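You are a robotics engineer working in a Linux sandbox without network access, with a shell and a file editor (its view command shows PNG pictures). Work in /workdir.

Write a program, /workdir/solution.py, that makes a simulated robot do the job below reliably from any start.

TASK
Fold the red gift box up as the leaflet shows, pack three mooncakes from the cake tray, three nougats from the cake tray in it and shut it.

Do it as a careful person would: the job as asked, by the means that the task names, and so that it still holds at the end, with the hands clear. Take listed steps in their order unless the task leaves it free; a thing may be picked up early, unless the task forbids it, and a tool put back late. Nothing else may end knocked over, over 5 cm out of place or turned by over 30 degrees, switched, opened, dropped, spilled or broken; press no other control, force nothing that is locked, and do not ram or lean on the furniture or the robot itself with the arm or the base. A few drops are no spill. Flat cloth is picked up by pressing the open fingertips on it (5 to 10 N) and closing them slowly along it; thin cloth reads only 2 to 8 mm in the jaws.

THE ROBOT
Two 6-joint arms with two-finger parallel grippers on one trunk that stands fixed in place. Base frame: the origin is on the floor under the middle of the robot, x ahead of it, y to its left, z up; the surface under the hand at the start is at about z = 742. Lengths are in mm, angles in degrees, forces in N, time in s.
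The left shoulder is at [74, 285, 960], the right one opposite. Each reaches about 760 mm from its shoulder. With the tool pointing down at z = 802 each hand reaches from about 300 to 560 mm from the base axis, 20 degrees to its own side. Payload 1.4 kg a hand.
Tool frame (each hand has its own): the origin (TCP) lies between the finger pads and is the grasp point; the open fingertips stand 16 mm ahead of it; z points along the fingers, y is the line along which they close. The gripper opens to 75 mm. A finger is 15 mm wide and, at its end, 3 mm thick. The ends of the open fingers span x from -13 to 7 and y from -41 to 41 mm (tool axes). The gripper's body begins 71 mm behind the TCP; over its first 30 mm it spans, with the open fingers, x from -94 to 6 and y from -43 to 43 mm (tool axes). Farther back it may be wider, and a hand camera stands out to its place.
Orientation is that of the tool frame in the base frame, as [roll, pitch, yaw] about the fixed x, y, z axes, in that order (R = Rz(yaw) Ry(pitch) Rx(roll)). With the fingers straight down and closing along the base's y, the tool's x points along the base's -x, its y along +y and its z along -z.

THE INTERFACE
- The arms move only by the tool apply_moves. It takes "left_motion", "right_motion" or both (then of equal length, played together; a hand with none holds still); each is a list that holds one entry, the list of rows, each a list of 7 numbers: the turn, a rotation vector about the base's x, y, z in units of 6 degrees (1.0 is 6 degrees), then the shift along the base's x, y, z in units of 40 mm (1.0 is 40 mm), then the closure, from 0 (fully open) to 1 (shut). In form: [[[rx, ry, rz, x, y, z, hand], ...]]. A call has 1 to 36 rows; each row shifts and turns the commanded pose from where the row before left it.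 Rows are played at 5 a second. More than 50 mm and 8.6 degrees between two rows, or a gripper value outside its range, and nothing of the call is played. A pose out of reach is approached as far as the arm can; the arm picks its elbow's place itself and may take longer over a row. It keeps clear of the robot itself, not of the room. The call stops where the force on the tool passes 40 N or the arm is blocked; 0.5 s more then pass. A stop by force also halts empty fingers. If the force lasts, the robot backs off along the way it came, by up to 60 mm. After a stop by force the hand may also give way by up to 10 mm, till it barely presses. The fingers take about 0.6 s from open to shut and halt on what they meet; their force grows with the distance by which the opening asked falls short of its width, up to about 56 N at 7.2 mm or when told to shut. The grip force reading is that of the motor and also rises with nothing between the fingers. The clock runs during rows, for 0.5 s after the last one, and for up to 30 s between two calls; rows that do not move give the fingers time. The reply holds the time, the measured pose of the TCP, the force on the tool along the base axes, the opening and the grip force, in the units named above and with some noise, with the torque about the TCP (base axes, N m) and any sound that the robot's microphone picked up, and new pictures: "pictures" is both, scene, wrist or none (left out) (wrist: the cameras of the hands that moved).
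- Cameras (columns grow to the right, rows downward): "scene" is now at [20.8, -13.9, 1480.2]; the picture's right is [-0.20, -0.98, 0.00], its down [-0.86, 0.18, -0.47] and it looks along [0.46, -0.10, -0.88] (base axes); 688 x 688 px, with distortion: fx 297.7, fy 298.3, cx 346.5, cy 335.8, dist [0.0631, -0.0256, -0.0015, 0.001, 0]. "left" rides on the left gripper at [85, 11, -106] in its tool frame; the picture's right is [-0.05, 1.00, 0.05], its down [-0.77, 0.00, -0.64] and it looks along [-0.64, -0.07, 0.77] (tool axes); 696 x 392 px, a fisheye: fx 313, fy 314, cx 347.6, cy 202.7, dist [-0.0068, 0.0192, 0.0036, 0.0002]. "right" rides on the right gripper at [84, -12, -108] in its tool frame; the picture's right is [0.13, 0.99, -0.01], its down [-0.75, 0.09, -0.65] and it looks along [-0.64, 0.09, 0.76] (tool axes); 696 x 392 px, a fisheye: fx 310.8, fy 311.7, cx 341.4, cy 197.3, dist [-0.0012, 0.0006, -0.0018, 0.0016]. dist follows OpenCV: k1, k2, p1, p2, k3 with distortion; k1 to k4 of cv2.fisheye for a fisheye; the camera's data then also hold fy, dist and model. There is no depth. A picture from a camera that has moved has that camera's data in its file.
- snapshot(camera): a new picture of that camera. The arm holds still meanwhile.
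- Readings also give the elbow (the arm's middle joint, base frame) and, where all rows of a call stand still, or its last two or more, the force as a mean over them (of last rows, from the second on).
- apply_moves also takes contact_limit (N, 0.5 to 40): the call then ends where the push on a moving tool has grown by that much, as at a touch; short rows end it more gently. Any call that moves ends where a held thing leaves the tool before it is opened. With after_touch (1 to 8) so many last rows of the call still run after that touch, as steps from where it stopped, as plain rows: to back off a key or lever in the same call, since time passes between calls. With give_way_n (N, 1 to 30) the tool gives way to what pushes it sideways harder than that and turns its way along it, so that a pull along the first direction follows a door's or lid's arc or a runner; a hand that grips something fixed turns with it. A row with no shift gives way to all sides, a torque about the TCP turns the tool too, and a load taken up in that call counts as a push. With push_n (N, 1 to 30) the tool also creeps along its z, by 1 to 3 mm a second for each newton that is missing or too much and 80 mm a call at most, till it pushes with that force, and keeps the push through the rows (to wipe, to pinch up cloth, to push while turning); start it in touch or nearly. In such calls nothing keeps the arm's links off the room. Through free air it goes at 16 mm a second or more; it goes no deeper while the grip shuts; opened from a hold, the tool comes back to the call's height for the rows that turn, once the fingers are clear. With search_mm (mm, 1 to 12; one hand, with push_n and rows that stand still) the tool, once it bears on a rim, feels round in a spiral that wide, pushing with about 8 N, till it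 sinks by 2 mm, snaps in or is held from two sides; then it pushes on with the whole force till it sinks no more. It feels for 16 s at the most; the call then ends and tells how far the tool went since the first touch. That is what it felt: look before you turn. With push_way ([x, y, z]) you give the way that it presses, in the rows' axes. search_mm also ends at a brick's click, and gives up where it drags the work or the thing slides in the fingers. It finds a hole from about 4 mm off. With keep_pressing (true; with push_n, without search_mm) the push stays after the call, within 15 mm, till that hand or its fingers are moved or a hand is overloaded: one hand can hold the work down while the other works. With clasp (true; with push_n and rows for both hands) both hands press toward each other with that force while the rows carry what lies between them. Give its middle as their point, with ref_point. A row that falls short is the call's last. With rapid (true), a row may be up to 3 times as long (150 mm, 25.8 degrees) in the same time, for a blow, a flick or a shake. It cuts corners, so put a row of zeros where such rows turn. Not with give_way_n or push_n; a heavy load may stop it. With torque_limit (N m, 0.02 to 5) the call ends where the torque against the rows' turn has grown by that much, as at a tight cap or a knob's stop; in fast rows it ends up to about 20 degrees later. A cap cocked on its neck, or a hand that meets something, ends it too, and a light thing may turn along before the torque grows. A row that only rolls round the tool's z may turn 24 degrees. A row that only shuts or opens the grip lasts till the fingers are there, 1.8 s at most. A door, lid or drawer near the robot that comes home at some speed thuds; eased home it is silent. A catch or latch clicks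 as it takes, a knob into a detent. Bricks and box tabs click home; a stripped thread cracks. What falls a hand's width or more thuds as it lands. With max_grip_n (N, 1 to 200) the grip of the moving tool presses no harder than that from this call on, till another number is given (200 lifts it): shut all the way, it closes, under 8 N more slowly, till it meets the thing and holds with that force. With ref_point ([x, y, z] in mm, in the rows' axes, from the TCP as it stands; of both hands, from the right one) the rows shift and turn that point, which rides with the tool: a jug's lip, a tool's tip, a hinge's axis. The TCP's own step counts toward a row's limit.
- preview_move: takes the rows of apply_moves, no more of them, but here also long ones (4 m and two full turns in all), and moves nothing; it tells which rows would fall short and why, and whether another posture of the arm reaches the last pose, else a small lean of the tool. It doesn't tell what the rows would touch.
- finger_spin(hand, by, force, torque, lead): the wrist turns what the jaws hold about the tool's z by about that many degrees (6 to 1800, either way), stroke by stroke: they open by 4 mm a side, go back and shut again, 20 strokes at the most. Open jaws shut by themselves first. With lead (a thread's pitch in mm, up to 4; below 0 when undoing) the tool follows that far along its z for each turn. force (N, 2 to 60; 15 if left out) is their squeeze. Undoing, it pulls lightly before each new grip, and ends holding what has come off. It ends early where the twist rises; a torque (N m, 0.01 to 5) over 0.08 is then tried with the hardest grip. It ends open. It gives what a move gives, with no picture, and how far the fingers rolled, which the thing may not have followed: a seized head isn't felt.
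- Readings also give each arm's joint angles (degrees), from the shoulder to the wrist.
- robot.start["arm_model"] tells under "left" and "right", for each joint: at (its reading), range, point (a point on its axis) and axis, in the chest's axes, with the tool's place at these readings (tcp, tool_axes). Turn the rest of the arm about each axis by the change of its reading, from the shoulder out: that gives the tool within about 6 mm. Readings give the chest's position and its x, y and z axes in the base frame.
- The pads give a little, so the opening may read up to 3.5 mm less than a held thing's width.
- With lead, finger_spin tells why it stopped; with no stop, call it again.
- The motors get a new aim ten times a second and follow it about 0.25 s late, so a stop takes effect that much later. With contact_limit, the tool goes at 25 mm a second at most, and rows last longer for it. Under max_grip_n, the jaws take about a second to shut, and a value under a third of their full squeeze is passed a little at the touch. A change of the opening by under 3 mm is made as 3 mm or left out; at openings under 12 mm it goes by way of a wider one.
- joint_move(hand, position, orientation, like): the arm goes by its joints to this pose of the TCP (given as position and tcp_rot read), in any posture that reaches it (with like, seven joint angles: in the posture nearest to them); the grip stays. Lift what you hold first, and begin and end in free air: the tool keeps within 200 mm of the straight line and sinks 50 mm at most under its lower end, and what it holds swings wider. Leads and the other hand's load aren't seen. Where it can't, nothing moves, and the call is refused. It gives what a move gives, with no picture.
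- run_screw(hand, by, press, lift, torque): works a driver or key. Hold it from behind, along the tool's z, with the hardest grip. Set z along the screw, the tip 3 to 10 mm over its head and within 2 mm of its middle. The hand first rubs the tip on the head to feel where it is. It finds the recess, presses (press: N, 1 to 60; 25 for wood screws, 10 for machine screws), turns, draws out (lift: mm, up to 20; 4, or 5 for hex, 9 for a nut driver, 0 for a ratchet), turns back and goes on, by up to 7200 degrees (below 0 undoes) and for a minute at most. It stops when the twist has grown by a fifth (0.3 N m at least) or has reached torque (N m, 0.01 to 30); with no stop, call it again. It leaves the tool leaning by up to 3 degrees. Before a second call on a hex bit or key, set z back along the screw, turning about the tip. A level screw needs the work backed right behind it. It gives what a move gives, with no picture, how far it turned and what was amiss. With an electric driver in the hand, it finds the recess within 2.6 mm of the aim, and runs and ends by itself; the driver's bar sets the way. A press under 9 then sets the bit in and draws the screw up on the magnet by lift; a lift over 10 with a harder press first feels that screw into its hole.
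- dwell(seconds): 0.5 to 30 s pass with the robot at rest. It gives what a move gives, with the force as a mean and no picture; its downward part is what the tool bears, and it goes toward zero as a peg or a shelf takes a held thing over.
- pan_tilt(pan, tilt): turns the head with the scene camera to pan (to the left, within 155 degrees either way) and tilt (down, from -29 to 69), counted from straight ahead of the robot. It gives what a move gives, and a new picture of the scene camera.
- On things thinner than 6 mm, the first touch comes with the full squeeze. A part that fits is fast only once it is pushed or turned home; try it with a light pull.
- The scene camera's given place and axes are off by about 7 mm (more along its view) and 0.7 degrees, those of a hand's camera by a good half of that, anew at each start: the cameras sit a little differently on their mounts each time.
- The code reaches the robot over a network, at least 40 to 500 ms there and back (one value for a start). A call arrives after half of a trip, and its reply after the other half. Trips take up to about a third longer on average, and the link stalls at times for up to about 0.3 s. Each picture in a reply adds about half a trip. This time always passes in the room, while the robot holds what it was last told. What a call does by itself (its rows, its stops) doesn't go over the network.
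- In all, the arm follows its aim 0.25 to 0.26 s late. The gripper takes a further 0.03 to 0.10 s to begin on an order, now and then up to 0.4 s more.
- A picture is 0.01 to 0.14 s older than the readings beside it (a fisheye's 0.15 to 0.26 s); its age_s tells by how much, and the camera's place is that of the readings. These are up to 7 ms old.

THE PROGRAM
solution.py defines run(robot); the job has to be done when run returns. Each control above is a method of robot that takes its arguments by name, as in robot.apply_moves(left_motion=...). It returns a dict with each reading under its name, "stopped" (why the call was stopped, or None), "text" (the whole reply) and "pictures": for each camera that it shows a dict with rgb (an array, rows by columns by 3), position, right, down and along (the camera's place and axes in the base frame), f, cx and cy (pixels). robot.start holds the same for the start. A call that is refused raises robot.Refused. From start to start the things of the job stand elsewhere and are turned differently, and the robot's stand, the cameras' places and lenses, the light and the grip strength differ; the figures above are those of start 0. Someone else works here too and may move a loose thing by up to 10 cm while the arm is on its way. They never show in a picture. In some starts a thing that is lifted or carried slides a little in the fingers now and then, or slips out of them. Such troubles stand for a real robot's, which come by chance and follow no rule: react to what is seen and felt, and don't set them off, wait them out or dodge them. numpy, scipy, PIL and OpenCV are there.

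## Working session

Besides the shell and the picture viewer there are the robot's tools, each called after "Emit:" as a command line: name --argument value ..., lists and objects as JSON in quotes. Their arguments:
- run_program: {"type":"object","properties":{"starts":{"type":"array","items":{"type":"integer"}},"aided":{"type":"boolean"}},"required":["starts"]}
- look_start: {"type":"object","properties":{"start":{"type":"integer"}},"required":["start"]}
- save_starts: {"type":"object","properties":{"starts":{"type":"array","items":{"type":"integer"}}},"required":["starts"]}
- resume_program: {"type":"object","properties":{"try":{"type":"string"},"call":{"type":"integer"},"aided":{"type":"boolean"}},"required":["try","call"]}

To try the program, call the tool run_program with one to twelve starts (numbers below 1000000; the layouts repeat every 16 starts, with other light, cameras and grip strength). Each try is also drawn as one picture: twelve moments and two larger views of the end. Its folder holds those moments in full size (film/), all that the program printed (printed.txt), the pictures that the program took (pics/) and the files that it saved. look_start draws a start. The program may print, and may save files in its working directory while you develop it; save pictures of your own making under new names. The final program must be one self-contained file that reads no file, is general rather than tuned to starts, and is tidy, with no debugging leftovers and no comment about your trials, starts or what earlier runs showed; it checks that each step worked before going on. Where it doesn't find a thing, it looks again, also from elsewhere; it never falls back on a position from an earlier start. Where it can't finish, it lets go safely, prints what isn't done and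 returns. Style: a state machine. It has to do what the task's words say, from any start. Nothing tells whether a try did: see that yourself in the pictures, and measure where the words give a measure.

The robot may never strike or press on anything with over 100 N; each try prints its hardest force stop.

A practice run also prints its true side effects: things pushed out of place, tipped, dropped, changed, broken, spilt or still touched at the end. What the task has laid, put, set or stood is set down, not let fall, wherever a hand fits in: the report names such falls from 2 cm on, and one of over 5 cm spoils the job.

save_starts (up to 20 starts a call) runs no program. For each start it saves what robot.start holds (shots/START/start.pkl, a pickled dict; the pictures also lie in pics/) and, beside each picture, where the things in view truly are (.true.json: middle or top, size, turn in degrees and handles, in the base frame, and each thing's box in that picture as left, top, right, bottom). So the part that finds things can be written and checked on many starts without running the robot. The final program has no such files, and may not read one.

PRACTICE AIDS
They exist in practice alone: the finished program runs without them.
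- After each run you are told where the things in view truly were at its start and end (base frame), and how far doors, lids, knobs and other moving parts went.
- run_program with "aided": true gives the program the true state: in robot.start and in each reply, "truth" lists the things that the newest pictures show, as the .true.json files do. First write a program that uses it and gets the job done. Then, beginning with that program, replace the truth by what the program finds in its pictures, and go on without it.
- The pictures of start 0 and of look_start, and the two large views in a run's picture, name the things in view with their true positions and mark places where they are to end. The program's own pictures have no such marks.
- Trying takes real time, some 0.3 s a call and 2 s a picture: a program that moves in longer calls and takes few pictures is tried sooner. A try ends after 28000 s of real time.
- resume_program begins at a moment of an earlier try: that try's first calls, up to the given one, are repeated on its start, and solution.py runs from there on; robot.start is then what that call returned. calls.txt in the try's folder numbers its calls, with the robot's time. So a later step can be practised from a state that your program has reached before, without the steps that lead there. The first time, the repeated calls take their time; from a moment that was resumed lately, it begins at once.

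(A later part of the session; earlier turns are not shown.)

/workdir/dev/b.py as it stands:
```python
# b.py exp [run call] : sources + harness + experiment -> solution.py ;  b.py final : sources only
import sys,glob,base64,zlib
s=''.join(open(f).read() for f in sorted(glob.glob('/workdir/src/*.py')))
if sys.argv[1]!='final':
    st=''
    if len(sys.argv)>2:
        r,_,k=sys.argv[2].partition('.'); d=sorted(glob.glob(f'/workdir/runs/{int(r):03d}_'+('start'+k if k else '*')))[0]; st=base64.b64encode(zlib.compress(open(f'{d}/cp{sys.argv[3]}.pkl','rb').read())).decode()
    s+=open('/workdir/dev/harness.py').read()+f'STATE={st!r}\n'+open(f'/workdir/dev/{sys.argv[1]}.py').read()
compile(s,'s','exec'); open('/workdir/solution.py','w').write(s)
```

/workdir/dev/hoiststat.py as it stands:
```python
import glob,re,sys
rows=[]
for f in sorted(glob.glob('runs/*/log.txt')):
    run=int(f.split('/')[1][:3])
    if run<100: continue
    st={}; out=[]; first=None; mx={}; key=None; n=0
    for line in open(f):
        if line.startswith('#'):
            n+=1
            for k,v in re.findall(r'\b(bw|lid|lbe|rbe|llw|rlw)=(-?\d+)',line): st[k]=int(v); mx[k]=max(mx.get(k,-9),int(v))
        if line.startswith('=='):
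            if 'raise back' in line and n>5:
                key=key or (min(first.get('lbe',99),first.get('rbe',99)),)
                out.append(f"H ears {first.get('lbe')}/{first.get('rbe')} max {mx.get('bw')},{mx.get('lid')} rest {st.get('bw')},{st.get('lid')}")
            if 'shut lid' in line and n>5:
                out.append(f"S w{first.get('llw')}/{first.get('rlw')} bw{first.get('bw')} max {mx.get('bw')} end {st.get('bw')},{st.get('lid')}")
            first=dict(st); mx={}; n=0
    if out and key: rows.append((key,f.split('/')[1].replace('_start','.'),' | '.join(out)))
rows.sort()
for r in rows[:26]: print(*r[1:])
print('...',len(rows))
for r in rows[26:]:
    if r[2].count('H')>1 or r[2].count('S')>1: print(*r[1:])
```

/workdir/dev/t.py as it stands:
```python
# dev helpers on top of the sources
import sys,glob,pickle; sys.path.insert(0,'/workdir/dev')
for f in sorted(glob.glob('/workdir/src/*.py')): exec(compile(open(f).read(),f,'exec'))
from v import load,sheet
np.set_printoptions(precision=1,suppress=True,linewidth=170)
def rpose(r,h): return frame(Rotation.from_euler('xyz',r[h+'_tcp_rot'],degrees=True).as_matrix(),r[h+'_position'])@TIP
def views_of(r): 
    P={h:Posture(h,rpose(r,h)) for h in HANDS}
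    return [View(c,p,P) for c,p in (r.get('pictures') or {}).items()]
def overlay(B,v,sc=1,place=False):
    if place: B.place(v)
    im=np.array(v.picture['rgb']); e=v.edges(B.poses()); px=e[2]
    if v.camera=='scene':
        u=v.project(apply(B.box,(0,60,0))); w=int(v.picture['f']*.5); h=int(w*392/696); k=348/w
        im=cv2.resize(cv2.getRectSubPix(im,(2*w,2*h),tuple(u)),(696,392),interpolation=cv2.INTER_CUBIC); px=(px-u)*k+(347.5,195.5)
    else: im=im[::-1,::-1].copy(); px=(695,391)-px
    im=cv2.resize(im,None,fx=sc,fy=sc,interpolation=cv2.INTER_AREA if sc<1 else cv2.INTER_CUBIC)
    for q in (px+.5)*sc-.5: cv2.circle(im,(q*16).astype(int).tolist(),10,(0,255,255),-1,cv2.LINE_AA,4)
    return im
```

```bash
cd /workdir; cat src/a_geometry.py; cat src/b_sight.py
```

```text
"""Fold a flat gift box as its leaflet shows, pack the cakes in it and shut it.

Lengths are in mm, angles in degrees and forces in N. Poses are 4 x 4 matrices;
the pose of a hand is that of the point midway between its fingertips.
Most of the geometry also takes stacks of poses, points or angles.
"""
import re
from collections import Counter, namedtuple
from contextlib import suppress
from functools import partial, reduce
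from itertools import combinations, product

import cv2
import numpy as np
from scipy.optimize import least_squares
from scipy.spatial.distance import cdist
from scipy.spatial.transform import Rotation


class Trouble(Exception):
    """A step did not go as planned."""


# ---------------------------------------------------------------- geometry

X, Y, Z = np.eye(3)
NOTHING = np.zeros((0, 4))


def dot(vectors, others):
    return (vectors * others).sum(-1)


def length(vectors):
    return np.linalg.norm(vectors, axis=-1)


def scaled(factors, vectors):
    return np.asarray(factors, float)[..., None] * vectors


def unit(vectors):
    return scaled(1 / np.maximum(length(vectors), 1e-9), vectors)


def heading(degrees):
    return scaled(np.cos(np.radians(degrees)), X) + scaled(np.sin(np.radians(degrees)), Y)


def bearing(vectors):
    return np.degrees(np.arctan2(vectors[..., 1], vectors[..., 0]))


def wrapped(degrees, period=360):
    return (degrees + period / 2) % period - period / 2


def turn(axis, degrees):
    vectors = scaled(degrees, axis)
    return Rotation.from_rotvec(vectors.reshape(-1, 3), degrees=True).as_matrix().reshape(*vectors.shape, 3)


def frame(rotation=np.eye(3), origin=(0, 0, 0)):
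    pose = np.tile(np.eye(4), (*np.broadcast_shapes(rotation.shape[:-2], np.shape(origin)[:-1]), 1, 1))
    pose[..., :3, :3], pose[..., :3, 3] = rotation, origin
    return pose


def about(point, axis, degrees):
    return frame(turn(axis, degrees), point) @ frame(origin=-point)


def shifted(pose, shift):
    return frame(origin=shift) @ pose


def apply(pose, points):
    origin = pose[..., None, :3, 3] if np.ndim(points) > 1 else pose[..., :3, 3]
    return np.asarray(points, float) @ np.swapaxes(pose[..., :3, :3], -1, -2) + origin


def between(start, end):
    """The turn (a rotation vector) and the shift from one pose to another."""
    rotation = Rotation.from_matrix(end[:3, :3] @ start[:3, :3].T)
    return rotation.as_rotvec(degrees=True), end[:3, 3] - start[:3, 3]


def blend(start, end, shares):
    """The poses at these shares of the way from one pose to another."""
    spin, shift = between(start, end)
    return frame(turn(spin, shares) @ start[:3, :3], start[:3, 3] + scaled(shares, shift))


def balls_at(points, radius):
    return np.concatenate([points, np.broadcast_to(radius, points.shape[:-1])[..., None]], -1)


def gap(balls, others):
    """The room between two sets of balls (x, y, z, radius)."""
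    distances = cdist(balls[..., :3].reshape(-1, 3), others[:, :3]) - others[:, 3]
    return (distances.min(1, initial=999).reshape(balls.shape[:-1]) - balls[..., 3]).min(-1)


def climb(score, start, spread, count=400, rounds=9):
    """The numbers near `start` that score best, and their score: the best of each round seed the next."""
    random, spread = np.random.default_rng(0), np.asarray(spread, float)
    trials = start + spread * random.uniform(-1, 1, (3 * count, len(start)))
    for number in range(rounds):
        scores = score(trials)
        best = trials[np.argsort(-scores)[:count // 16]]
        steps = spread * 0.25 * 0.65 ** number * random.normal(size=(count, len(start)))
        trials = np.r_[best, np.clip(random.choice(best, count) + steps, start - spread, start + spread)]
    return best[0], scores.max()


# ---------------------------------------------------------------- the arms

HANDS = {"left": 1, "right": -1}
FOOT = {hand: np.array([60.0, 300 * side, 960]) for hand, side in HANDS.items()}
DECK_FRONT, DECK_TOP = 150, 895
TIP = frame(origin=(2, 0, 16))
OPEN = 75.0
JOINT_RANGE = np.array([[-148, 173], [-88, 118], [14, 175], [-88, 88], [2, 178], [-118, 118]])
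JOINT_STIFFNESS = np.array([310, 310, 310, 9.4, 9.4, 9.4]) * 1000 * np.pi / 180  # N mm per degree


def other(hand):
    return "right" if hand == "left" else "left"


def attitude(yaw, pitch=0, roll=0):
    """Fingers down with the camera trailing behind `yaw`; pitch points them ahead, roll to the left."""
    return turn(Z, yaw) @ turn(Y, -pitch) @ turn(X, roll) @ np.diag([-1.0, 1, -1])


def azimuth(hand, point):
    return bearing(point - FOOT[hand])


def hand_balls(pose, opening):
    """Balls that cover the fingers from their tips on (8), then the hand and its camera (8)."""
    jaw = np.array([(0, 2, -8), (-10, 2, -28), (-22, 6, -56), (-66, 8, -74), (-12, 0, -95), (-76, 0, -95)])
    jaw = jaw + scaled(np.maximum(np.asarray(opening)[..., None] / 2, [0, 0, 0, 0, 40, 40]), Y)
    jaws = apply(pose, np.repeat(jaw, 2, -2) * np.tile([(1, 1, 1), (1, -1, 1)], (6, 1)))
    body = apply(pose, [(-46, 0, -120), (-46, 0, -150), (25, 0, -135), (85, 0, -128)])
    return balls_at(np.concatenate([jaws, body], -2), [*np.repeat([8, 14, 22, 22, 24, 24], 2), 33, 33, 16, 26])


class Posture:
    """The joints of an arm that put its fingertips at a pose."""

    def __init__(self, hand, pose):
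        side, foot, back, fingers = HANDS[hand], FOOT[hand], pose[..., :3, 0], pose[..., :3, 2]
        wrist = apply(pose, (-46, 0, -182.5))
        aim = azimuth(hand, wrist)
        out, across = heading(aim), heading(aim + 90)
        link = unit(fingers - scaled(dot(fingers, across), across))
        shoulder, knuckle = foot + 20 * out, wrist - 74 * link
        span = knuckle - shoulder
        stretch = (dot(span, span) - 264 ** 2 - 252.2 ** 2) / (2 * 264 * 252.2)
        bend = np.arccos(np.clip(stretch, -1, 1))
        lift = np.arctan2(dot(span, out), span @ Z) - np.arctan2(252.2 * np.sin(bend), 264 + 252.2 * np.cos(bend))
        elbow = shoulder + 264 * (scaled(np.sin(lift), out) + scaled(np.cos(lift), Z))
        slope = np.arctan2(dot(link, out), link @ Z) % (2 * np.pi)
        swing = np.cross(across, link)
        spin = np.arctan2(dot(np.cross(swing, back), fingers), dot(swing, back))
        lift, bend, slope, lean, spin = np.degrees([lift, bend, slope, np.arcsin(dot(fingers, across)), spin])
        self.angles = np.stack([-side * aim, lift, bend + 13.8, slope - lift - bend - 13.8,
                                90 + side * lean, -side * spin], -1)
        self.margin = np.minimum(self.angles - JOINT_RANGE[:, 0], JOINT_RANGE[:, 1] - self.angles).min(-1)
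        self.pose = pose
        self.points = np.array([foot + 0 * wrist, shoulder, elbow, knuckle, wrist, wrist])
        self.axes = np.array([Z + 0 * wrist, across, across, across, swing, fingers])

    def displacement(self, offsets):
        """The motion of the hand when each joint turns by its offset."""
        return reduce(np.matmul, about(self.points, self.axes, offsets))

    def torques(self, point, force):
        return dot(np.cross(point - self.points, force), self.axes)

    def led(self, force):
        """The pose to ask of the soft joints so that the fingertips push with a force."""
        return self.displacement((self.torques(self.pose[..., :3, 3], force).T / JOINT_STIFFNESS).T) @ self.pose

    def weight(self):
        """The torque of the arm's own weight on each joint, in N m."""
        hand = self.torques(apply(self.pose, (-35, 0, -110)), -10 * Z)
        wrist = self.torques(self.points[3], -10 * Z) * [1, 1, 1, 0, 0, 0]
        elbow = self.torques(self.points[2], -12 * Z) * [1, 1, 0, 0, 0, 0]
        return (hand + wrist + elbow) / 1000

    def balls(self, opening):
        """Balls that cover the hand, the wrist, the forearm and the upper arm."""
        shoulder, elbow, knuckle, wrist = self.points[1:5]
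        arm = np.stack([wrist - 66 * self.axes[4], wrist, (wrist + knuckle) / 2,
                        *np.linspace(knuckle, elbow + 40 * Z, 7), *np.linspace(elbow, shoulder, 7)[:5]], -2)
        radii = [41, 40, 46, 52, 42, 40, 44, 57, 66, 62] + [55] * 5
        return np.concatenate([hand_balls(self.pose, opening), balls_at(arm, radii)], -2)


def deck_gap(balls):
    """The room between an arm and the deck on which the arms stand."""
    beyond = np.maximum(balls[..., [0, 2]] - (DECK_FRONT, DECK_TOP), 0)
    return (length(beyond) - balls[..., 3]).min(-1)


# ---------------------------------------------------------------- the box

# The flat blank in the box frame: the origin is in the middle of the floor, x points to the
# right side and y to the lid. The first two corners of an outline are the ends of its crease.
CARD = 3.0
Panel = namedtuple("Panel", "parent corners hinge outward")


def make_panels():
    outlines = {
        "floor": (None, [(-101.5, -86.5), (101.5, -86.5), (101.5, 86.7), (-101.5, 86.7)]),
        "front wall": ("floor", [(-103, -86.5), (103, -86.5), (103, -139.6), (-103, -139.6)]),
        "wall top": ("front wall", [(-100, -139.6), (100, -139.6), (100, -146.4), (-100, -146.4)]),
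        "inner wall": ("wall top", [(-99, -146.4), (99, -146.4), (96.5, -196), (-96.5, -196)]),
        "back wall": ("floor", [(-103, 86.7), (103, 86.7), (103, 140), (-103, 140)]),
        "lid": ("back wall", [(-97, 140), (97, 140), (97, 303), (-97, 303)]),
        "lid flap": ("lid", [(-90, 303), (90, 303), (80, 347), (-80, 347)]),
    }
    ear = np.array([(104, 83.3), (152.5, 83.3), (152.5, 122.5), (142.5, 142.5), (104, 142.5)])
    wall = np.array([(101.5, -84), (101.5, 84), (154.5, 84), (154.5, -84)])
    wing = np.array([(97, 295.5), (97, 146.5), (112, 155), (126, 171), (141, 196), (141, 279)])
    for side, sign in (("left", -1), ("right", 1)):
        outlines[side + " side"] = ("floor", wall * (sign, 1))
        outlines[side + " front ear"] = (side + " side", ear * (sign, -1))
        outlines[side + " back ear"] = (side + " side", ear * (sign, 1))
        outlines[side + " lid wing"] = ("lid", wing * (sign, 1))
    panels = {}
    for name, (parent, outline) in outlines.items():
        corners = np.c_[outline, np.zeros(len(outline))]
        hinge = corners[:2].mean(0)
        normal = unit(np.cross(corners[1] - corners[0], Z))
        panels[name] = Panel(parent, corners, hinge, normal * np.sign(normal @ (corners[2] - hinge)))
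    return panels


PANELS = make_panels()
FOLDS = list(PANELS)[1:]


def panel_poses(box, angles):
    """For each panel, the pose that takes the flat blank to where that panel is."""
    poses = {"floor": box}
    for name in FOLDS:
        parent, _, hinge, outward = PANELS[name]
        poses[name] = poses[parent] @ about(hinge, np.cross(outward, Z), angles[name])
    return poses


def carried_by(fold, name):
    return name is not None and (name == fold or carried_by(fold, PANELS[name].parent))


def borders(corners):
    """The start, the end and the outward normal of each border of a convex outline."""
    ends = np.roll(corners, -1, 0)
    normals = unit(np.cross(ends - corners, Z))
    return corners, ends, normals * np.sign(normals[0] @ (corners[0] - corners.mean(0)))


def make_marks():
    """Points along all borders: their panel, place and outward normal, and whether the card is cut there."""
    marks = []
    for index, (name, panel) in enumerate(PANELS.items()):
        creases = [other.hinge for key, other in PANELS.items() if name in (key, other.parent)]
        for start, end, normal in zip(*borders(panel.corners)):
            cut = all(abs((hinge - start) @ normal) > 1 for hinge in creases)
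            for share in np.linspace(0, 1, int(length(end - start) / 5) + 2)[1:-1]:
                marks.append((index, start + share * (end - start), normal, cut))
    return [np.array(column) for column in zip(*marks)]


MARK_PANEL, MARK_PLACE, MARK_NORMAL, MARK_CUT = make_marks()
BORDERS = [borders(panel.corners) for panel in PANELS.values()]
CARRIES = np.array([[carried_by(fold, name) for fold in FOLDS] for name in PANELS])


def make_patches():
    """For each panel, points all over it."""
    rims = [MARK_PLACE[MARK_PANEL == index] for index in range(len(PANELS))]
    return [np.concatenate([rim.mean(0) + share * (rim[::step] - rim.mean(0)) for share, step in ((1, 3), (0.65, 9), (0.3, 20))])
            for rim in rims]


PATCHES = make_patches()


def card_balls(poses):
    return balls_at(np.concatenate(list(map(apply, poses.values(), PATCHES))), CARD)


def standing(angles):
    """Small balls, in the box frame, all over those panels that stand up from the table."""
    balls = card_balls(panel_poses(np.eye(4), angles))
    return balls[balls[:, 2] > 10]


class Crease:
    """A crease in the box frame, with the ways in which its panel points and moves at each angle."""

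    AJAR = 48  # bent this far, it no longer springs back flat
    LEVER = 36  # held nearer to its far edge than this, the card tips up instead of bending

    def __init__(self, angles, name):
        panel = PANELS[name]
        pose = panel_poses(np.eye(4), angles)[panel.parent]
        self.name, self.middle = name, apply(pose, panel.hinge)
        self.flat, self.normal = pose[:3, :3] @ panel.outward, pose[:3, 2]
        self.axis = np.cross(self.flat, self.normal)
        self.span = length(panel.corners[1] - panel.corners[0])
        depths = (panel.corners - panel.hinge) @ panel.outward
        self.depth = depths.max()
        self.thrust = 3.8 * self.span / self.depth  # on the cut edge, for friction to lift it
        rim = (apply(pose, panel.corners[depths > self.depth - 1]) - self.middle) @ self.axis
        self.places = np.linspace(rim.min() + 18, rim.max() - 18, 5)  # along the cut edge opposite

    def radial(self, angle):
        return turn(self.axis, angle) @ self.flat

    def onward(self, angle):
        return self.radial(angle + 90)

    def edge(self, angle):
        return self.middle + self.depth * self.radial(angle)

    def push(self, angle, radius):
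        """The force that bends the crease this far."""
        return self.onward(angle) * 0.014 * self.span * (11 + angle - 0.6 * max(angle - 35, 0)) / radius

    def state(self, angle):
        return {self.name: angle}


def front(wall, knee):
    """The creases of the front; the two on either side of the wall top make its knee."""
    top = max(0.55 * min(knee, 60), knee - 120)
    return {"front wall": wall, "wall top": top, "inner wall": knee - top}


class Front(Crease):
    """The three creases of the front as one: its angle is their sum, shared as they yield to a push at the edge."""

    AJAR, LEVER = 68, 0

    def __init__(self, angles):
        super().__init__(angles, "front wall")
        self.depth, self.thrust, self.places = 49.6, 11, (-22, 0, 22)  # between the tabs

    @staticmethod
    def wall(angle):
        return np.interp(angle, (0, 38, 56, 78, 140, 152), (0, 2, 12, 30, 90, 92))

    def edge(self, angle, wall=None):
        wall = self.wall(angle) if wall is None else wall
        return self.middle + (53.1, 6.8, self.depth) @ self.radial(np.linspace(wall, angle, 3))
< truncated lines 362-442 >
...k([lens["cx"] + lens["f"] * u, lens["cy"] + lens["fy"] * v], -1)

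    def hide(self, points):
        """Disregard the thing on which these points lie."""
        for image in (self.clear, *self.colours.values()):
            cv2.fillConvexPoly(image, cv2.convexHull(self.project(points).round().astype(np.int32)), 0)

    def scale(self, points):
        return self.picture["f"] / length(points - self.pose[:3, 3])

    def fingertip(self, tip, root):
        """The pixel of the dark fingertip that is expected at `tip`."""
        tip, root = self.project(np.array([tip, root]))
        grid = tip + np.stack(np.meshgrid(*[np.arange(-80, 80, 0.4)] * 2), -1)
        dark = (sample(self.rgb, grid).max(2) < 95).astype(np.uint8)
        labels = cv2.connectedComponents(cv2.morphologyEx(dark, cv2.MORPH_OPEN, disc(3)))[1]
        pixels = grid[labels == np.bincount(labels[(length(grid - root) < 15) & (labels > 0)], minlength=1).argmax()]
        ahead = pixels @ unit(tip - root)
        return pixels[ahead > ahead.max() - 1.5].mean(0) + 0.7 * unit(tip - root)

    def find_card(self, angles, box, turns):
        """The pose at which card that is folded so covers the most red; `box` stands unless another is clearly better."""
        points = card_balls(panel_poses(np.eye(4), angles))[:, :3]
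        points = points + 0.03 * (points.mean(0) - points)
        grid = table_grid(box[2, 3], 5)
        middle = grid.reshape(-1, 3)[cv2.GaussianBlur(sample(self.card, self.project(grid)), (0, 0), 20).argmax()]

        def pose(trials):
            return frame(turn(Z, trials[..., 3]), trials[..., :3]) @ frame(origin=points.mean(0) * (-1, -1, 0))

        def score(poses):
            return sample(self.card, self.project(apply(poses, points))).mean(-1)

        matches = [(box, score(box) + 0.12)]
        for yaw in bearing(box[:, 0]) + turns:
            best, match = climb(lambda trials: score(pose(trials)), np.r_[middle, yaw], (170, 170, 0, 50), 240, 9)
            matches.append((pose(best), match))
        return max(matches, key=lambda match: match[1])[0]

    def cover(self, poses, names):
        """The pixels that these panels cover."""
        mask = np.zeros(self.redness.shape, np.uint8)
        for name in names:
            outline = self.project(apply(poses[name], MARK_PLACE[MARK_PANEL == list(PANELS).index(name)]))
            cv2.fillPoly(mask, [outline.round().astype(np.int32)], 1)
        return mask

    def marks(self, poses, chosen=slice(None)):
        """Those marks that no panel hides; they are backed if card shows beyond them, and cut if a raised cut edge shows."""
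        stack = np.array(list(poses.values()))
        panel, eye = MARK_PANEL[chosen], self.pose[:3, 3]
        rotation = stack[panel, :3, :3]
        points = np.einsum("nij,nj->ni", rotation, MARK_PLACE[chosen]) + stack[panel, :3, 3]
        outward = np.einsum("nij,nj->ni", rotation, MARK_NORMAL[chosen])
        covered, backed = np.zeros((2, len(points)), bool)
        for index, (pose, (starts, _, normals)) in enumerate(zip(stack, BORDERS)):
            origin = (eye - pose[:3, 3]) @ pose[:3, :3]
            rays = np.array([points - eye, points + 4 * outward - eye]) @ pose[:3, :3]
            share = -origin[2] / (rays[..., 2] + 1e-9)
            outside = ((origin + share[..., None] * rays) @ normals.T - (starts * normals).sum(1)).max(2)
            met = (share > 0) & (panel != index)
            covered |= met[0] & (outside[0] < 3) & (share[0] < 1)
            backed |= met[1] & (outside[1] < 1)
        cut = MARK_CUT[chosen] & (points[:, 2] > stack[0, 2, 3] + 8)
        cut &= dot(outward, unit(eye - points)) * CARD * self.scale(points) > 0.7
        return Marks(*(column[~covered] for column in (panel, points, outward, rotation[:, :, 2], backed, cut)))

    def edges(self, poses):
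        """Those marks at which red should end in this picture: panel, point, pixel and direction."""
        panel, points, outward, face, backed, cut = self.marks(poses)
        facing = dot(face, unit(self.pose[:3, 3] - points))
        points = points + scaled(np.sign(facing) * CARD / 2, face)
        pixels, along, beyond = self.project(np.array([points, points + np.cross(face, outward), points + outward]))
        across = unit(along - pixels)[:, ::-1] * (1, -1)
        across = scaled(np.sign(dot(across, beyond - pixels)), across)
        keep = (~backed | cut) & (abs(facing) > 0.12) & (sample(self.bare, pixels) > 0.99)
        return panel[keep], points[keep], pixels[keep], across[keep]

    def stripes(self, poses, chosen):
        """The votes of those marks at which a cut edge should show its corrugation."""
        _, points, outward, face, _, cut = self.marks(poses, chosen)
        aside = unit(np.cross(np.cross(face, outward), self.pose[:3, 3] - points))
        along, across = np.meshgrid(np.linspace(-7, 7, 8), (-2.5, 0, 2.5), indexing="ij")
        around = points + scaled(along[..., None], np.cross(face, outward)) + scaled(across[..., None], aside)
        pixels = self.project(around[:, :, cut])
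        changes = np.diff(sample(self.redness, pixels), axis=0)
        ripple = (abs(changes).sum(0) - abs(changes.sum(0))).max(0)
        return np.minimum(ripple / 0.04 - 1, 1) @ sample(self.bare, pixels).min((0, 1))

    def steps(self, pixels, across, offsets):
        """How sharply red ends at each offset from each pixel."""
        line = pixels[:, None] + offsets[..., None] * across[:, None]
        before, after = line - 1.2 * across[:, None], line + 1.2 * across[:, None]
        inside = sample(self.redness, before)
        return (inside - sample(self.redness, after)) * (inside > 0.12) * (sample(self.bare, after) > 0.99)


class Belief:
    """A Kalman filter over the box's pose and creases and over the errors of arms and cameras."""

    SPREAD = {
        "box": [30, 30, 10, 5],
        "folds": [0.2] * len(FOLDS),
        "scene": [5, 5, 9, 0.7, 0.7, 0.7],
        **{hand: [1.0, 1.0, 1.0, 2.5, 2.5, 2.5] for hand in HANDS},
        **{hand + " sag": [0.01, 0.1, 0.1, 0.7, 0.7, 0.01] for hand in HANDS},
        **{hand + " camera": [0.4, 0.4, 0.4, 0.4, 0.4, 0.4] for hand in HANDS},
    }
    PLAY = np.array([0.15, 0.1, 0.1, 0.4, 0.4, 0.4])

    def __init__(self):
        ends = np.cumsum([len(spread) for spread in self.SPREAD.values()])
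        self.slot = {key: np.arange(end - len(self.SPREAD[key]), end) for key, end in zip(self.SPREAD, ends)}
        self.mean = np.zeros(ends[-1])
        self.mean[2] = TABLE_HEIGHT
        self.covariance = np.diag(np.concatenate(list(self.SPREAD.values())) ** 2.0)
        self.mount, self.play = {}, dict.fromkeys(("scene", *HANDS), 0)

    @property
    def box(self):
        *origin, yaw = self.mean[self.slot["box"]]
        return frame(turn(Z, yaw), origin)

    @property
    def angles(self):
        return dict(zip(FOLDS, self.mean[self.slot["folds"]]))

    def poses(self, angles=()):
        return panel_poses(self.box, {**self.angles, **dict(angles)})

    def expect_box(self, pose, spread):
        slot = self.slot["box"][[0, 1, 3]]
        self.mean[slot] = *pose[:2, 3], bearing(pose[:, 0])
        self.covariance[slot, slot] += (spread * np.array([1, 1, 0.4])) ** 2

    def expect_fold(self, name, angle, spread=6):
        index = self.slot["folds"][FOLDS.index(name)]
        self.mean[index] = angle
        self.covariance[index, :] = self.covariance[:, index] = 0
        self.covariance[index, index] = spread ** 2

    def loosen(self, spread):
        """Allow for the box having shifted and its bent creases having crept."""
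        slot = self.slot["folds"]
        self.covariance[slot, slot] += (spread * np.where(self.mean[slot] > 15, 0.4, 0.1)) ** 2
        self.expect_box(self.box, spread)

    def arm_error(self, hand, posture):
        """The motion from where a hand is read to where it is."""
        sag = self.mean[self.slot[hand + " sag"]] * posture.weight()
        return posture.displacement(self.mean[self.slot[hand]] + sag + self.play[hand])

    def find_mount(self, view):
        """Find how a hand camera sits from its open fingertips; tell whether they were seen."""
        hand = view.postures[view.camera].pose
        tips, roots = np.array([[(2, y, -1.8) for y in (-38.7, 38.7)], [(-3, y, -30) for y in (-41, 41)]])
        seen = [view.fingertip(*apply(hand, pair)) for pair in zip(tips, roots)]
        fit = least_squares(lambda shift: (view.project(apply(hand, tips - shift)) - seen).ravel(), np.zeros(3))
        if length(fit.x) < 20 and abs(fit.fun).max() < 1.5:
            self.mount[view.camera] = fit.x
        return view.camera in self.mount

    def place(self, view):
        """Put a view's camera where it is believed to be."""
        if view.camera == "scene":
            error, anchor = self.mean[self.slot["scene"]], view.given
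            view.anchor = view.pose = anchor @ frame(turn(error[3:], 1), error[:3])
        else:
            error, posture = self.mean[self.slot[view.camera + " camera"]], view.postures[view.camera]
            view.anchor = self.arm_error(view.camera, posture) @ posture.pose
            mount = frame(turn(error[3:], 1), error[:3] + self.mount[view.camera])
            view.pose = view.anchor @ mount @ np.linalg.inv(posture.pose) @ view.given
        return view

    def locate(self, view, turns=(0,)):
        """Find the box again in a picture of the scene, if it has gone elsewhere."""
        box = self.box
        pose = self.place(view).find_card(self.angles, box, turns)
        if pose is not box:
            self.expect_box(pose, 15)

    def explain(self, views, spread, choices=()):
        """Fit the box and each choice of its states to pictures, from ever other guesses; tell whether they agree."""
        mean, covariance = self.mean, self.covariance
        for guess in ({}, *(state for states in choices[:1] for state in states[::len(states) // 6])):
            self.mean, self.covariance = mean.copy(), covariance.copy()
            for name, angle in guess.items():
                self.expect_fold(name, angle)
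            self.locate(views[0])
            self.loosen(spread)
            doubt = self.covariance
            for states in choices:
                self.update(views)
                self.covariance = doubt
                self.find_folds(views, states)
            if self.update(views) > 0.7:
                return True
        self.mean, self.covariance = mean, covariance
        return False

    def find_folds(self, views, states):
        """Set creases to that of the states at which the box's outline and edges fit the pictures best."""
        moving = [name for name in PANELS if any(carried_by(fold, name) for fold in states[0])]
        marks = np.isin(MARK_PANEL, [list(PANELS).index(name) for name in moving])
        trials = [self.poses(state) for state in states]
        scores = np.array([-3.0 * sum(abs(state[name] - self.angles[name]) for name in state) for state in states])
        for view in map(self.place, views):
            votes = view.card * (1 - cv2.dilate(view.cover(trials[0], set(PANELS) - set(moving)), disc(2)))
            votes /= view.scale(apply(trials[0][moving[0]], PANELS[moving[0]].hinge)) ** 2
            for number, poses in enumerate(trials):
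                scores[number] += (votes * view.cover(poses, moving)).sum() + 40 * view.stripes(poses, marks)
        for name, angle in states[scores.argmax()].items():
            self.expect_fold(name, angle, 3)

    def sensitivity(self, view, poses, edges):
        """How far each edge moves in a picture with each number of the state, and with the joints' play."""
        panel, points, pixels, across = edges
        shift = ((view.project(points + 0.1 * np.eye(3)[:, None]) - pixels) * across).sum(2).T * 10

        def turning(centres, axes):
            return np.radians(np.cross(points, shift) @ axes.T + shift @ np.cross(centres, axes).T)

        rows, play = np.zeros((len(points), len(self.mean))), np.zeros((len(points), 6))
        rows[:, self.slot["box"]] = np.c_[shift, turning(self.box[:3, 3], Z[None])]
        hinges = np.array([apply(poses[name], PANELS[name].hinge) for name in FOLDS])
        axes = np.array([poses[name][:3, :3] @ np.cross(PANELS[name].outward, Z) for name in FOLDS])
        rows[:, self.slot["folds"]] = turning(hinges, axes) * CARRIES[panel]
        camera = -np.c_[shift @ view.anchor[:3, :3], turning(view.anchor[:3, 3], view.anchor[:3, :3].T)]
        if view.camera == "scene":
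            rows[:, self.slot["scene"]] = camera
        else:
            posture = view.postures[view.camera]
            play = -turning(posture.points, posture.axes)
            rows[:, self.slot[view.camera]] = play
            rows[:, self.slot[view.camera + " sag"]] = play * posture.weight()
            rows[:, self.slot[view.camera + " camera"]] = camera
        return rows, play

    def update(self, views):
        """Fit the model's edges to pictures, searching ever more narrowly; tell what share of them was found."""
        size = len(self.mean)
        prior = np.r_[self.mean, np.zeros(6 * len(views))]
        spread = np.diag(np.r_[np.zeros(size), np.tile(self.PLAY ** 2, len(views))])
        spread[:size, :size] = self.covariance
        state, stiffness = prior.copy(), np.linalg.inv(spread)
        for width in (2.5, 1.8, 1.2, 0.8, 0.5, 0.3, 0.15, 0, 0):
            poses = self.poses()
            information, pull, matches = stiffness.copy(), stiffness @ (prior - state), [False]
            for number, view in enumerate(views):
                own = slice(size + 6 * number, size + 6 * number + 6)
                self.play[view.camera] = state[own]
                edges = self.place(view).edges(poses)
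                _, points, pixels, across = edges
                if len(points) < 10:
                    continue
                scale = view.scale(points)
                rows = np.zeros((len(pixels), len(state)))
                rows[:, :size], rows[:, own] = self.sensitivity(view, poses, edges)
                reach = np.clip(width * np.sqrt(((rows @ spread) * rows).sum(1)), 2 + scale, 60)
                shares = np.linspace(-1, 1, 81)
                steps = view.steps(pixels, across, reach[:, None] * shares)
                best = (steps / (1 + shares ** 2)).argmax(1)
                found = (steps.max(1) > 0.05) & (abs(shares[best]) < 1)
                miss = reach * shares[best]
                weight = found / (1 + (3 * shares[best]) ** 2) / (4 + 4 * scale ** 2 + reach ** 2 / 4)
                information += (rows.T * weight) @ rows
                pull += rows.T @ (weight * miss)
                matches += list(found)
            state += np.linalg.solve(information, pull)
            self.mean = state[:size].copy()
        self.covariance = np.linalg.inv(information)[:size, :size]
        return np.mean(matches)
```

```bash
cd /workdir; cat dev/p.py; ls runs/114_start227 runs/114_start227/pics | tail -30; cat runs/114_start227/pics/974_left.json; cat dev/ver.py; cat dev/earstat.py
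```

```text
# p.py run call[-call][:cams] ... [-s scale] [-o overlay] [-z zoom on tips]
exec(open('/workdir/dev/t.py').read())
def load2(n):
    L=pickle.load(open(sorted(glob.glob('/workdir/runs/%03d_start%s'%(int(str(n).split('.')[0]),(str(n)+'.*').split('.')[1])))[0]+'/out2.pkl','rb'))
    for e in L:
        for p in e['r']['pictures'].values(): p['rgb']=cv2.imdecode(p['rgb'],1)
    return L
def belief(b):
    B=Belief(); B.__dict__.update(pickle.loads(b)); return B
if __name__=='__main__' and len(sys.argv)>2:
    a=sys.argv[1:]; sc=.7; ov='-o' in a; zo='-z' in a; a=[x for x in a if x not in('-o','-z')]
    if '-s' in a: k=a.index('-s'); sc=float(a[k+1]); a=a[:k]
    L=load2(a[0]); ims=[];lab=[]
    for s in a[1:]:
        i,_,c=s.partition(':'); lo,_,hi=i.partition('-'); lo=int(lo); hi=int(hi or lo)
        for k,e in enumerate(L):
            if lo<=e['n']<=hi:
                F=[x['fits'][-1][1] for x in L[k:]+L[k::-1] if 'fits' in x]
                for v in views_of(e['r']):
                    if c and v.camera[0] not in c: continue
                    if ov: im=overlay(belief(F[0]),v,sc,True)
                    else:
                        im=v.picture['rgb']
                        if v.camera=='scene':
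                            t=e['T'].get('red gift box'); u=v.project(np.array(t['centre'] if t else [400,100,742])+[20,60,20]); w=int(v.picture['f']*.5); im=cv2.resize(cv2.getRectSubPix(im,(2*w,2*int(w*392/696)),tuple(u)),(696,392),interpolation=cv2.INTER_CUBIC)
                        elif zo: im=cv2.resize(cv2.getRectSubPix(im,(174,98),tuple(v.project(v.postures[v.camera].pose[:3,3])))[::-1,::-1],(696,392),interpolation=cv2.INTER_CUBIC)
                        else: im=im[::-1,::-1]
                        im=cv2.resize(im,None,fx=sc,fy=sc,interpolation=cv2.INTER_AREA if sc<1 else cv2.INTER_CUBIC)
                    ims.append(im); lab.append('%d %s'%(e['n'],v.camera[0]))
    sheet(ims,min(len(ims),max(1,int(2.1/sc))),labels=lab)
926_scene.json
926_scene.png
927_scene.json
927_scene.png
929_right.json
929_right.png
943_scene.json
943_scene.png
944_left.json
944_left.png
945_right.json
945_right.png
947_scene.json
947_scene.png
948_scene.json
948_scene.png
950_right.json
950_right.png
952_right.json
952_right.png
969_right.json
969_right.png
971_right.json
971_right.png
973_scene.json
973_scene.png
974_left.json
974_left.png
975_right.json
975_right.png
{"position": [285.9, 342.4, 1005.5], "right": [0.5007, 0.8637, -0.0588], "down": [0.5675, -0.2763, 0.7756], "along": [0.6536, -0.4217, -0.6285], "f": 306.1, "cx": 352.2, "cy": 194.9, "fy": 307.1, "dist": [0.0073, -0.0005, 0.0031, 0.0002], "model": "fisheye", "age_s": 0.227}"""montages for a final-build run: last wrist view before the lid goes down; last wrist views"""
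import sys,glob,os,json,numpy as np,cv2
from PIL import Image,ImageDraw
run=sys.argv[1]
ds=sorted(glob.glob(f'runs/{run}_start*'))
A=[];B=[];Cc=[]
def lab(im,t):
    ImageDraw.Draw(im).text((3,3),t,fill=(255,255,0)); return im
def redbox(im,half):
    a=np.asarray(im).astype(float)
    m=((a[...,0]>1.9*a[...,1])&(a[...,0]>1.9*a[...,2])&(a[...,0]>50)).astype(np.uint8)
    m=cv2.morphologyEx(m,cv2.MORPH_CLOSE,np.ones((7,7)))
    n,l,s,c=cv2.connectedComponentsWithStats(m)
    k=1+np.argmax(s[1:,4]); x,y=c[k]
    return im.crop((int(x-half),int(y-half),int(x+half),int(y+half)))
for d in ds:
    p=sorted(glob.glob(d+'/pics/*.png'),key=lambda f:int(os.path.basename(f).split('_')[0]))
    n=[int(os.path.basename(f).split('_')[0]) for f in p]
    # last gap of >=24 calls that ends in a scene picture = shutting the lid
    ks=[i for i in range(len(p)-1) if n[i+1]-n[i]>=24 and 'scene' in p[i+1]]
    k=ks[-1]
    t=d[-3:]
    A.append(lab(Image.open(p[k-2]).convert('RGB').crop((130,0,560,330)),t+' '+os.path.basename(p[k-2])))
    sc=[f for f in p if 'scene' in f][-1]
    row=[lab(redbox(Image.open(f).convert('RGB'),h).resize((260,260),Image.LANCZOS),t+' '+os.path.basename(f)) for f,h in ((sc,60),(p[-2],110),(p[-1],110))]
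    im=Image.new('RGB',(780,260))
    for i,r in enumerate(row): im.paste(r,(260*i,0))
    B.append(im)
def grid(L,c,f):
    w,h=L[0].size
    im=Image.new('RGB',(w*c,h*((len(L)+c-1)//c)))
    for i,x in enumerate(L): im.paste(x,(w*(i%c),h*(i//c)))
    im.save(f)
grid(A,4,'tmp/a.png');grid(B,2,'tmp/b.png')
import glob,re,sys,numpy as np
rows=[]
for f in sorted(glob.glob('runs/*/log.txt')):
    run=int(f.split('/')[1][:3])
    if run<102 or run in(105,106,112,113): continue
    st={}; mx={}; H={'lbe':[],'rbe':[]}; bel={}
    for line in open(f):
        if line.startswith('#'):
            for k,v in re.findall(r'\b(lbe|rbe)=(-?\d+)',line): st[k]=int(v); mx[k]=max(mx.get(k,-9),int(v))
        if line.startswith('   sv'):
            for k,v in re.findall(r'\b(lbe|rbe)=(-?\d+)',line): bel[k]=int(v)
        if line.startswith('=='):
            if 'raise back' in line: break
            for k in H:
                if st.get(k,0)>30 and (not H[k] or abs(H[k][-1][1]-st[k])>1): H[k].append((''.join(w[0] for w in line.split()[1:3]),st[k],mx.get(k),bel.get(k)))
            mx={}
    for k in H:
        if H[k]: rows.append((st[k],f.split('/')[1].replace('_start','.'),k,H[k]))
rows.sort()
for r in rows[:22]+rows[-8:]: print(*r[:3],' '.join('%s:%d(max %s, seen %s)'%h for h in r[3]))
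for k in('lbe','rbe'): print(k,np.percentile([r[0] for r in rows if r[2]==k],[0,10,50,90,100]))
```

```bash
cd /workdir; python dev/earstat.py | cut -c1-220 | head -8; grep -n "^==" runs/111_start210/log.txt | sed -n 1,40p | cut -c1-60 | tr '\n' ';'; grep -n "^   sv" runs/111_start210/log.txt | head -30 | cut -c1-140
```

```text
79 103.81 lbe te:79(max 136, seen 79)
79 104.127 rbe te:80(max 136, seen 78)
79 111.210 lbe te:79(max 134, seen 75)
80 104.95 rbe te:80(max 137, seen 80)
81 103.104 lbe te:81(max 138, seen 79)
81 103.94 rbe te:81(max 138, seen 77)
81 103.97 lbe te:81(max 138, seen 81) rf:77(max 77, seen 81)
81 103.99 lbe te:79(max 136, seen 75)
12:== find box @27 t=64 cpu=3;15:== find tray @30 t=74 cpu=7;38:== clear tray @52 t=129 cpu=18;79:== raise sides @97 t=255 cpu=35;126:== raise sides @147 t=376 cpu=42;157:== raise sides @179 t=464 cpu=56;178:== tuck ears @202 t=512 cpu=58;197:== tuck ears @223 t=560 cpu=60;218:== tuck ears @246 t=610 cpu=65;253:== tuck ears @282 t=701 cpu=77;296:== raise front @328 t=816 cpu=89;334:== roll front @367 t=883 cpu=92;382:== crease lid @419 t=1015 cpu=108;411:== crease lid @452 t=1101 cpu=113;439:== crease lid @481 t=1176 cpu=116;477:== raise back @519 t=1272 cpu=127;546:== raise back @589 t=1437 cpu=148;549:== find cakes @592 t=1449 cpu=156;561:== take cake @604 t=1483 cpu=158;569:== place cake @610 t=1496 cpu=158;582:== take cake @623 t=1519 cpu=159;590:== place cake @629 t=1530 cpu=159;603:== take cake @642 t=1556 cpu=160;611:== place cake @648 t=1568 cpu=161;624:== take cake @661 t=1594 cpu=161;627:== place cake @662 t=1596 cpu=161;633:== recover @669 t=1607 cpu=162;636:== find cakes @672 t=1619 cpu=166;638:== take cake @674 t=1627 cpu=167;673:== settle cake @708 t=1679 cpu=167;686:== take cake @721 t=1705 cpu=168;694:==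 place cake @727 t=1716 cpu=168;708:== take cake @741 t=1741 cpu=169;716:== place cake @747 t=1754 cpu=169;725:== take cake @756 t=1775 cpu=170;733:== place cake @762 t=1787 cpu=170;764:== shut lid @797 t=1861 cpu=173;784:== clear box @817 t=1905 cpu=178;787:== clear box @820 t=1917 cpu=180;809:== return tray @841 t=1967 cpu=190;52:   sv 1.00 (457,-20,11)e(-6,-3,2,-0)
78:   sv 0.99 (463,-12,14)e(-9,-3,2,0) ls=77
94:   sv 0.99 (390,31,16)e(-9,-1,2,1)
125:   sv 1.00 (388,30,17)e(-8,-2,3,1) rs=80
140:   sv 0.99 (472,-5,17)e(-9,-1,3,0)
156:   sv 0.99 (471,-5,17)e(-10,-1,3,0) ls=83
177:   sv 0.99 (472,-4,18)e(-9,0,3,1) lbe=75(79)
196:   sv 0.98 (472,-5,17)e(-9,-1,3,1) rbe=90(85)
217:   sv 0.98 (471,-5,17)e(-10,-1,3,1) lfe=90(85) rbe=84
233:   sv 0.98 (419,-34,16)e(-9,-1,3,1)
252:   sv 0.98 (418,-35,16)e(-10,-2,4,1) rfe=84
268:   sv 0.96 (372,-27,5)e(-10,-2,3,1)
295:   sv 0.96 (370,-25,5)e(-11,-1,3,1) fw=59(52) wt=9(26) iw=8(2)
333:   sv 0.98 (375,-24,6)e(-10,0,3,0) fw=89 wt=90(80) iw=90(99) ls=87 rs=90(80) rfe=89(83)
349:   sv 0.99 (424,-93,6)e(-8,1,3,0) wt=90(80) iw=90(99)
381:   sv 0.96 (424,-92,6)e(-8,1,3,1) wt=90(80) iw=90(99) llw=93
410:   sv 0.98 (424,-93,6)e(-8,0,2,-0) wt=90(80) iw=90(99) rlw=95
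438:   sv 0.96 (425,-96,6)e(-7,-0,2,1) wt=90(80) iw=90(99) lf=83
453:   sv 0.98 (392,39,2)e(-9,1,2,-0) wt=90(80) iw=90(99)
476:   sv 0.99 (387,37,3)e(-10,-0,2,-0) wt=90(78) iw=90(101) bw=9 lid=5(2)
492:   sv 0.97 (383,58,3)e(-9,0,2,0) wt=90(78) iw=90(101)
506:   sv 0.97 (383,59,3)e(-9,1,2,0) wt=90(78) iw=90(101)
523:   sv 0.80 (398,-5,-15)e(-10,-1,3,2) wt=90(78) iw=90(101)
545:   sv 0.97 (400,-8,-17)e(-9,-2,3,1) wt=91(78) iw=90(101) bw=18(1) lid=0
632:   sv 0.99 (400,-6,-17)e(-9,0,3,1) wt=91(78) iw=90(101)
763:   sv 0.97 (401,-4,-17)e(-8,2,3,-0) wt=91(78) iw=90(101) bw=89 lid=91 lbe=82(90)
783:   sv 0.97 (455,155,-17)e(-8,1,3,0) wt=91(78) iw=90(101)
814:   sv 0.96 (455,158,-17)e(-8,4,3,0) wt=91(78) iw=90(101)
```

```bash
cd /workdir; sed -n 454,477p runs/111_start210/log.txt | cut -c1-150; echo ...; sed -n 524,549p runs/111_start210/log.txt | cut -c1-150; python dev/hoiststat.py 2>&1 | tail -15 | cut -c1-200
```

```text
#496 l[91.4 199.0 70.8] F(-0 0 2) w40 r[-76.6 -31.8 70.5] F(0 2 0) w0
   gl 0.98
   ways l(1,9)9 r(-76,-31)14
#499 r[-76.3 -30.6 5.5] F(-0 -0 1) w0
#500 r[-76.7 -30.7 2.2] F(-1 -2 2) w0 rgb=(400,38,738,2,0)
#501 r[-76.8 -30.8 1.9] F(2 2 5) w0
#502 r[-76.6 -31.2 1.6] F(-2 -3 7) w0
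#503 r[-77.6 -31.6 -0.1] F(2 2 16) w0
#504 l[91.8 199.4 21.2] F(0 0 1) w40 r[-77.6 -31.7 -0.1] F(2 2 16) w0
#505 l[92.6 199.2 21.0] F(2 0 1) w3 rlw=99
#506 l[92.2 197.5 41.2] F(7 -2 -4) w3 r[-77.4 -32.1 1.1] F(1 2 20) w0 rgb=(399,38,743,2,3) rlw=96 lid=-3
#507 l[91.0 189.3 69.8] F(-2 4 -3) w3 r[-77.8 -33.0 2.5] F(-1 1 26) w0 rgb=(399,36,753,1,8) rlw=90
#508 l[94.3 169.3 93.1] F(-2 5 -3) w3 r[-76.1 -34.2 3.6] F(-0 0 25) w0 rgb=(402,32,757,-1,11) rlw=88 ls=88 lid=2
#509 l[99.2 145.5 110.6] F(-1 8 -1) w3 r[-74.6 -35.1 4.4] F(-1 -0 26) w0 rgb=(405,27,761,-4,13) rlw=86 lid=11
#510 l[102.9 116.1 121.4] F(-0 6 -0) w3 r[-73.5 -35.7 4.3] F(0 -2 22) w0 rgb=(408,22,759,-7,12) iw=101 wt=78 lid=17
#511 rgb=(408,21,756,-7,10) rlw=88 rbe=85 lid=9
#512 l[88.1 163.9 77.8] F(3 -2 -3) w3 r[-79.1 -34.0 0.1] F(-0 2 17) w0 rgb=(397,37,739,2,1) rlw=96 lid=8
#513 l[91.0 167.3 81.1] F(0 0 1) w40 rgb=(397,37,738,3,0) rlw=94 lbe=79
#514 l[91.0 143.5 130.5] F(-1 1 -3) w40 r[-79.4 -33.9 -0.3] F(-0 0 16) w0
#515 r[-78.6 -35.0 19.0] F(0 1 -3) w0
#516 l[-83.7 274.7 164.3] F(2 -1 2) w74 r[-96.3 -45.7 162.9] F(2 3 1) w75 lf=83 llw=94 lid=2
#517 bw=10
   sv 0.99 (387,37,3)e(-10,-0,2,-0) wt=90(78) iw=90(101) bw=9 lid=5(2)
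== raise back @519 t=1272 cpu=127
...
#566 l[92.3 195.0 72.0] F(0 0 1) w42 r[-38.0 -60.1 71.2] F(0 -0 1) w0
   gl 0.86
   ways l(1,9)9 r(-38,-62)14
#569 r[-38.4 -61.3 6.0] F(-0 -1 1) w0
#570 r[-39.8 -61.6 2.2] F(-1 -1 2) w0
#571 r[-39.7 -62.0 1.4] F(-1 -0 4) w0
#572 r[-39.7 -62.1 1.1] F(-1 -0 7) w0
#573 r[-41.5 -61.8 -0.4] F(1 0 18) w0
#574 l[91.6 194.9 39.5] F(1 0 1) w42 r[-41.5 -61.8 -0.4] F(0 1 17) w0
#575 l[93.3 194.9 37.8] F(3 -1 -1) w2 rlw=100 lid=2
#576 l[94.2 194.8 42.0] F(-4 1 -2) w2 r[-41.1 -62.2 -0.4] F(1 2 17) w0 rlw=99 lid=0
#577 l[94.4 182.8 68.6] F(9 -3 -5) w2 r[-41.7 -61.8 0.3] F(1 2 17) w0 rgb=(408,-4,740,-17,1) lid=-10
#578 l[93.7 167.9 92.4] F(-2 5 -4) w2 r[-41.6 -62.3 1.8] F(-1 -1 22) w0 rgb=(408,-4,746,-17,5) rlw=98 lid=-5
#579 l[94.3 146.7 109.5] F(-6 12 -4) w3 r[-41.3 -63.0 2.7] F(-1 -1 25) w0 rgb=(408,-5,748,-17,7) rlw=99 lid=2
#580 l[95.2 107.4 115.2] F(-5 7 -4) w3 r[-41.2 -63.2 0.1] F(-2 -1 18) w0 rgb=(409,-7,741,-18,2) rlw=101 lid=-2 rbe=86
#581 rgb=(409,-7,740,-18,2) rbe=87
#582 l[94.9 160.4 80.5] F(7 -6 -0) w3 r[-40.8 -63.6 -0.7] F(0 1 18) w0 rgb=(409,-6,738,-18,0) rbe=85 lid=7
#583 l[92.8 167.2 81.7] F(-4 1 -1) w40 rlw=94 lid=-1
#584 l[91.8 141.9 132.1] F(-4 2 -1) w40 r[-40.8 -63.7 -0.7] F(1 3 18) w0 lbe=79
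#585 r[-40.2 -64.2 19.8] F(3 3 -2) w0
#586 l[-129.6 239.8 173.1] F(3 -0 0) w74 r[-43.8 -68.3 174.0] F(-2 -3 -0) w75
   sv 0.97 (400,-8,-17)e(-9,-2,3,1) wt=91(78) iw=90(101) bw=18(1) lid=0
== raise back @589 t=1437 cpu=148
#590 l[-442.4 519.9 259.8] F(-0 -2 -2) w74 r[-77.6 -664.4 259.1] F(-1 3 -2) w75
   tray (466,-350,-62)(177,252) 0.41 e(-15,4) mmmnnn
== find cakes @592 t=1449 cpu=156
104.95 H ears 83/79 max 62,9 rest 22,-1 | S w88/91 bw22 max 87 end 87,88
101.57 H ears 80/85 max None,11 rest None,-2 | S w94/95 bw17 max 87 end 87,88
101.63 H ears 81/80 max None,6 rest None,-1 | S w93/93 bw21 max 90 end 90,92
101.66 H ears 80/93 max None,9 rest None,-2 | H ears 82/93 max None,9 rest None,-1 | S w94/93 bw21 max 90 end 90,92
101.72 H ears 81/80 max None,6 rest None,-1 | S w91/96 bw23 max 88 end 88,92
102.82 H ears 80/95 max None,3 rest None,-1 | S w94/96 bw19 max 90 end 90,93
103.72 H ears 80/82 max None,6 rest None,-1 | S w91/94 bw19 max 90 end 90,92
103.94 H ears 86/80 max None,6 rest 0,-1 | S w93/94 bw22 max 87 end 87,88
104.50 H ears 80/91 max 15,8 rest 15,-2 | H ears 81/91 max 66,14 rest 23,-1 | H ears 81/91 max 71,13 rest 25,-1 | S w93/95 bw25 max 90 end 90,92
111.134 H ears 80/84 max 61,7 rest 22,-1 | S w93/94 bw22 max 90 end 90,92
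111.145 H ears 80/93 max 26,8 rest 26,-1 | S w90/95 bw26 max 87 end 87,88
111.223 H ears 85/80 max None,5 rest 0,-1
100.51 H ears 81/83 max None,6 rest 0,-1 | S w90/94 bw23 max 87 end 87,88
... 68
111.148 H ears 82/90 max 61,3 rest 24,-1 | S w92/96 bw24 max 52 end 52,51 | S w92/96 bw52 max None end 52,57 | S w89/95 bw52 max None end 52,57 | S w92/96 bw52 max None end 52,57 | S w91/96 bw52 max 8
```

```bash
cd /workdir; echo "def main(j): until(j,'find cakes'); say('END', j.state)" > dev/e12.py; python dev/b.py e12 111.210 519; ls -la solution.py
```

```text
-rw-r--r-- 1 agent agent 158406 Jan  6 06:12 solution.py
```

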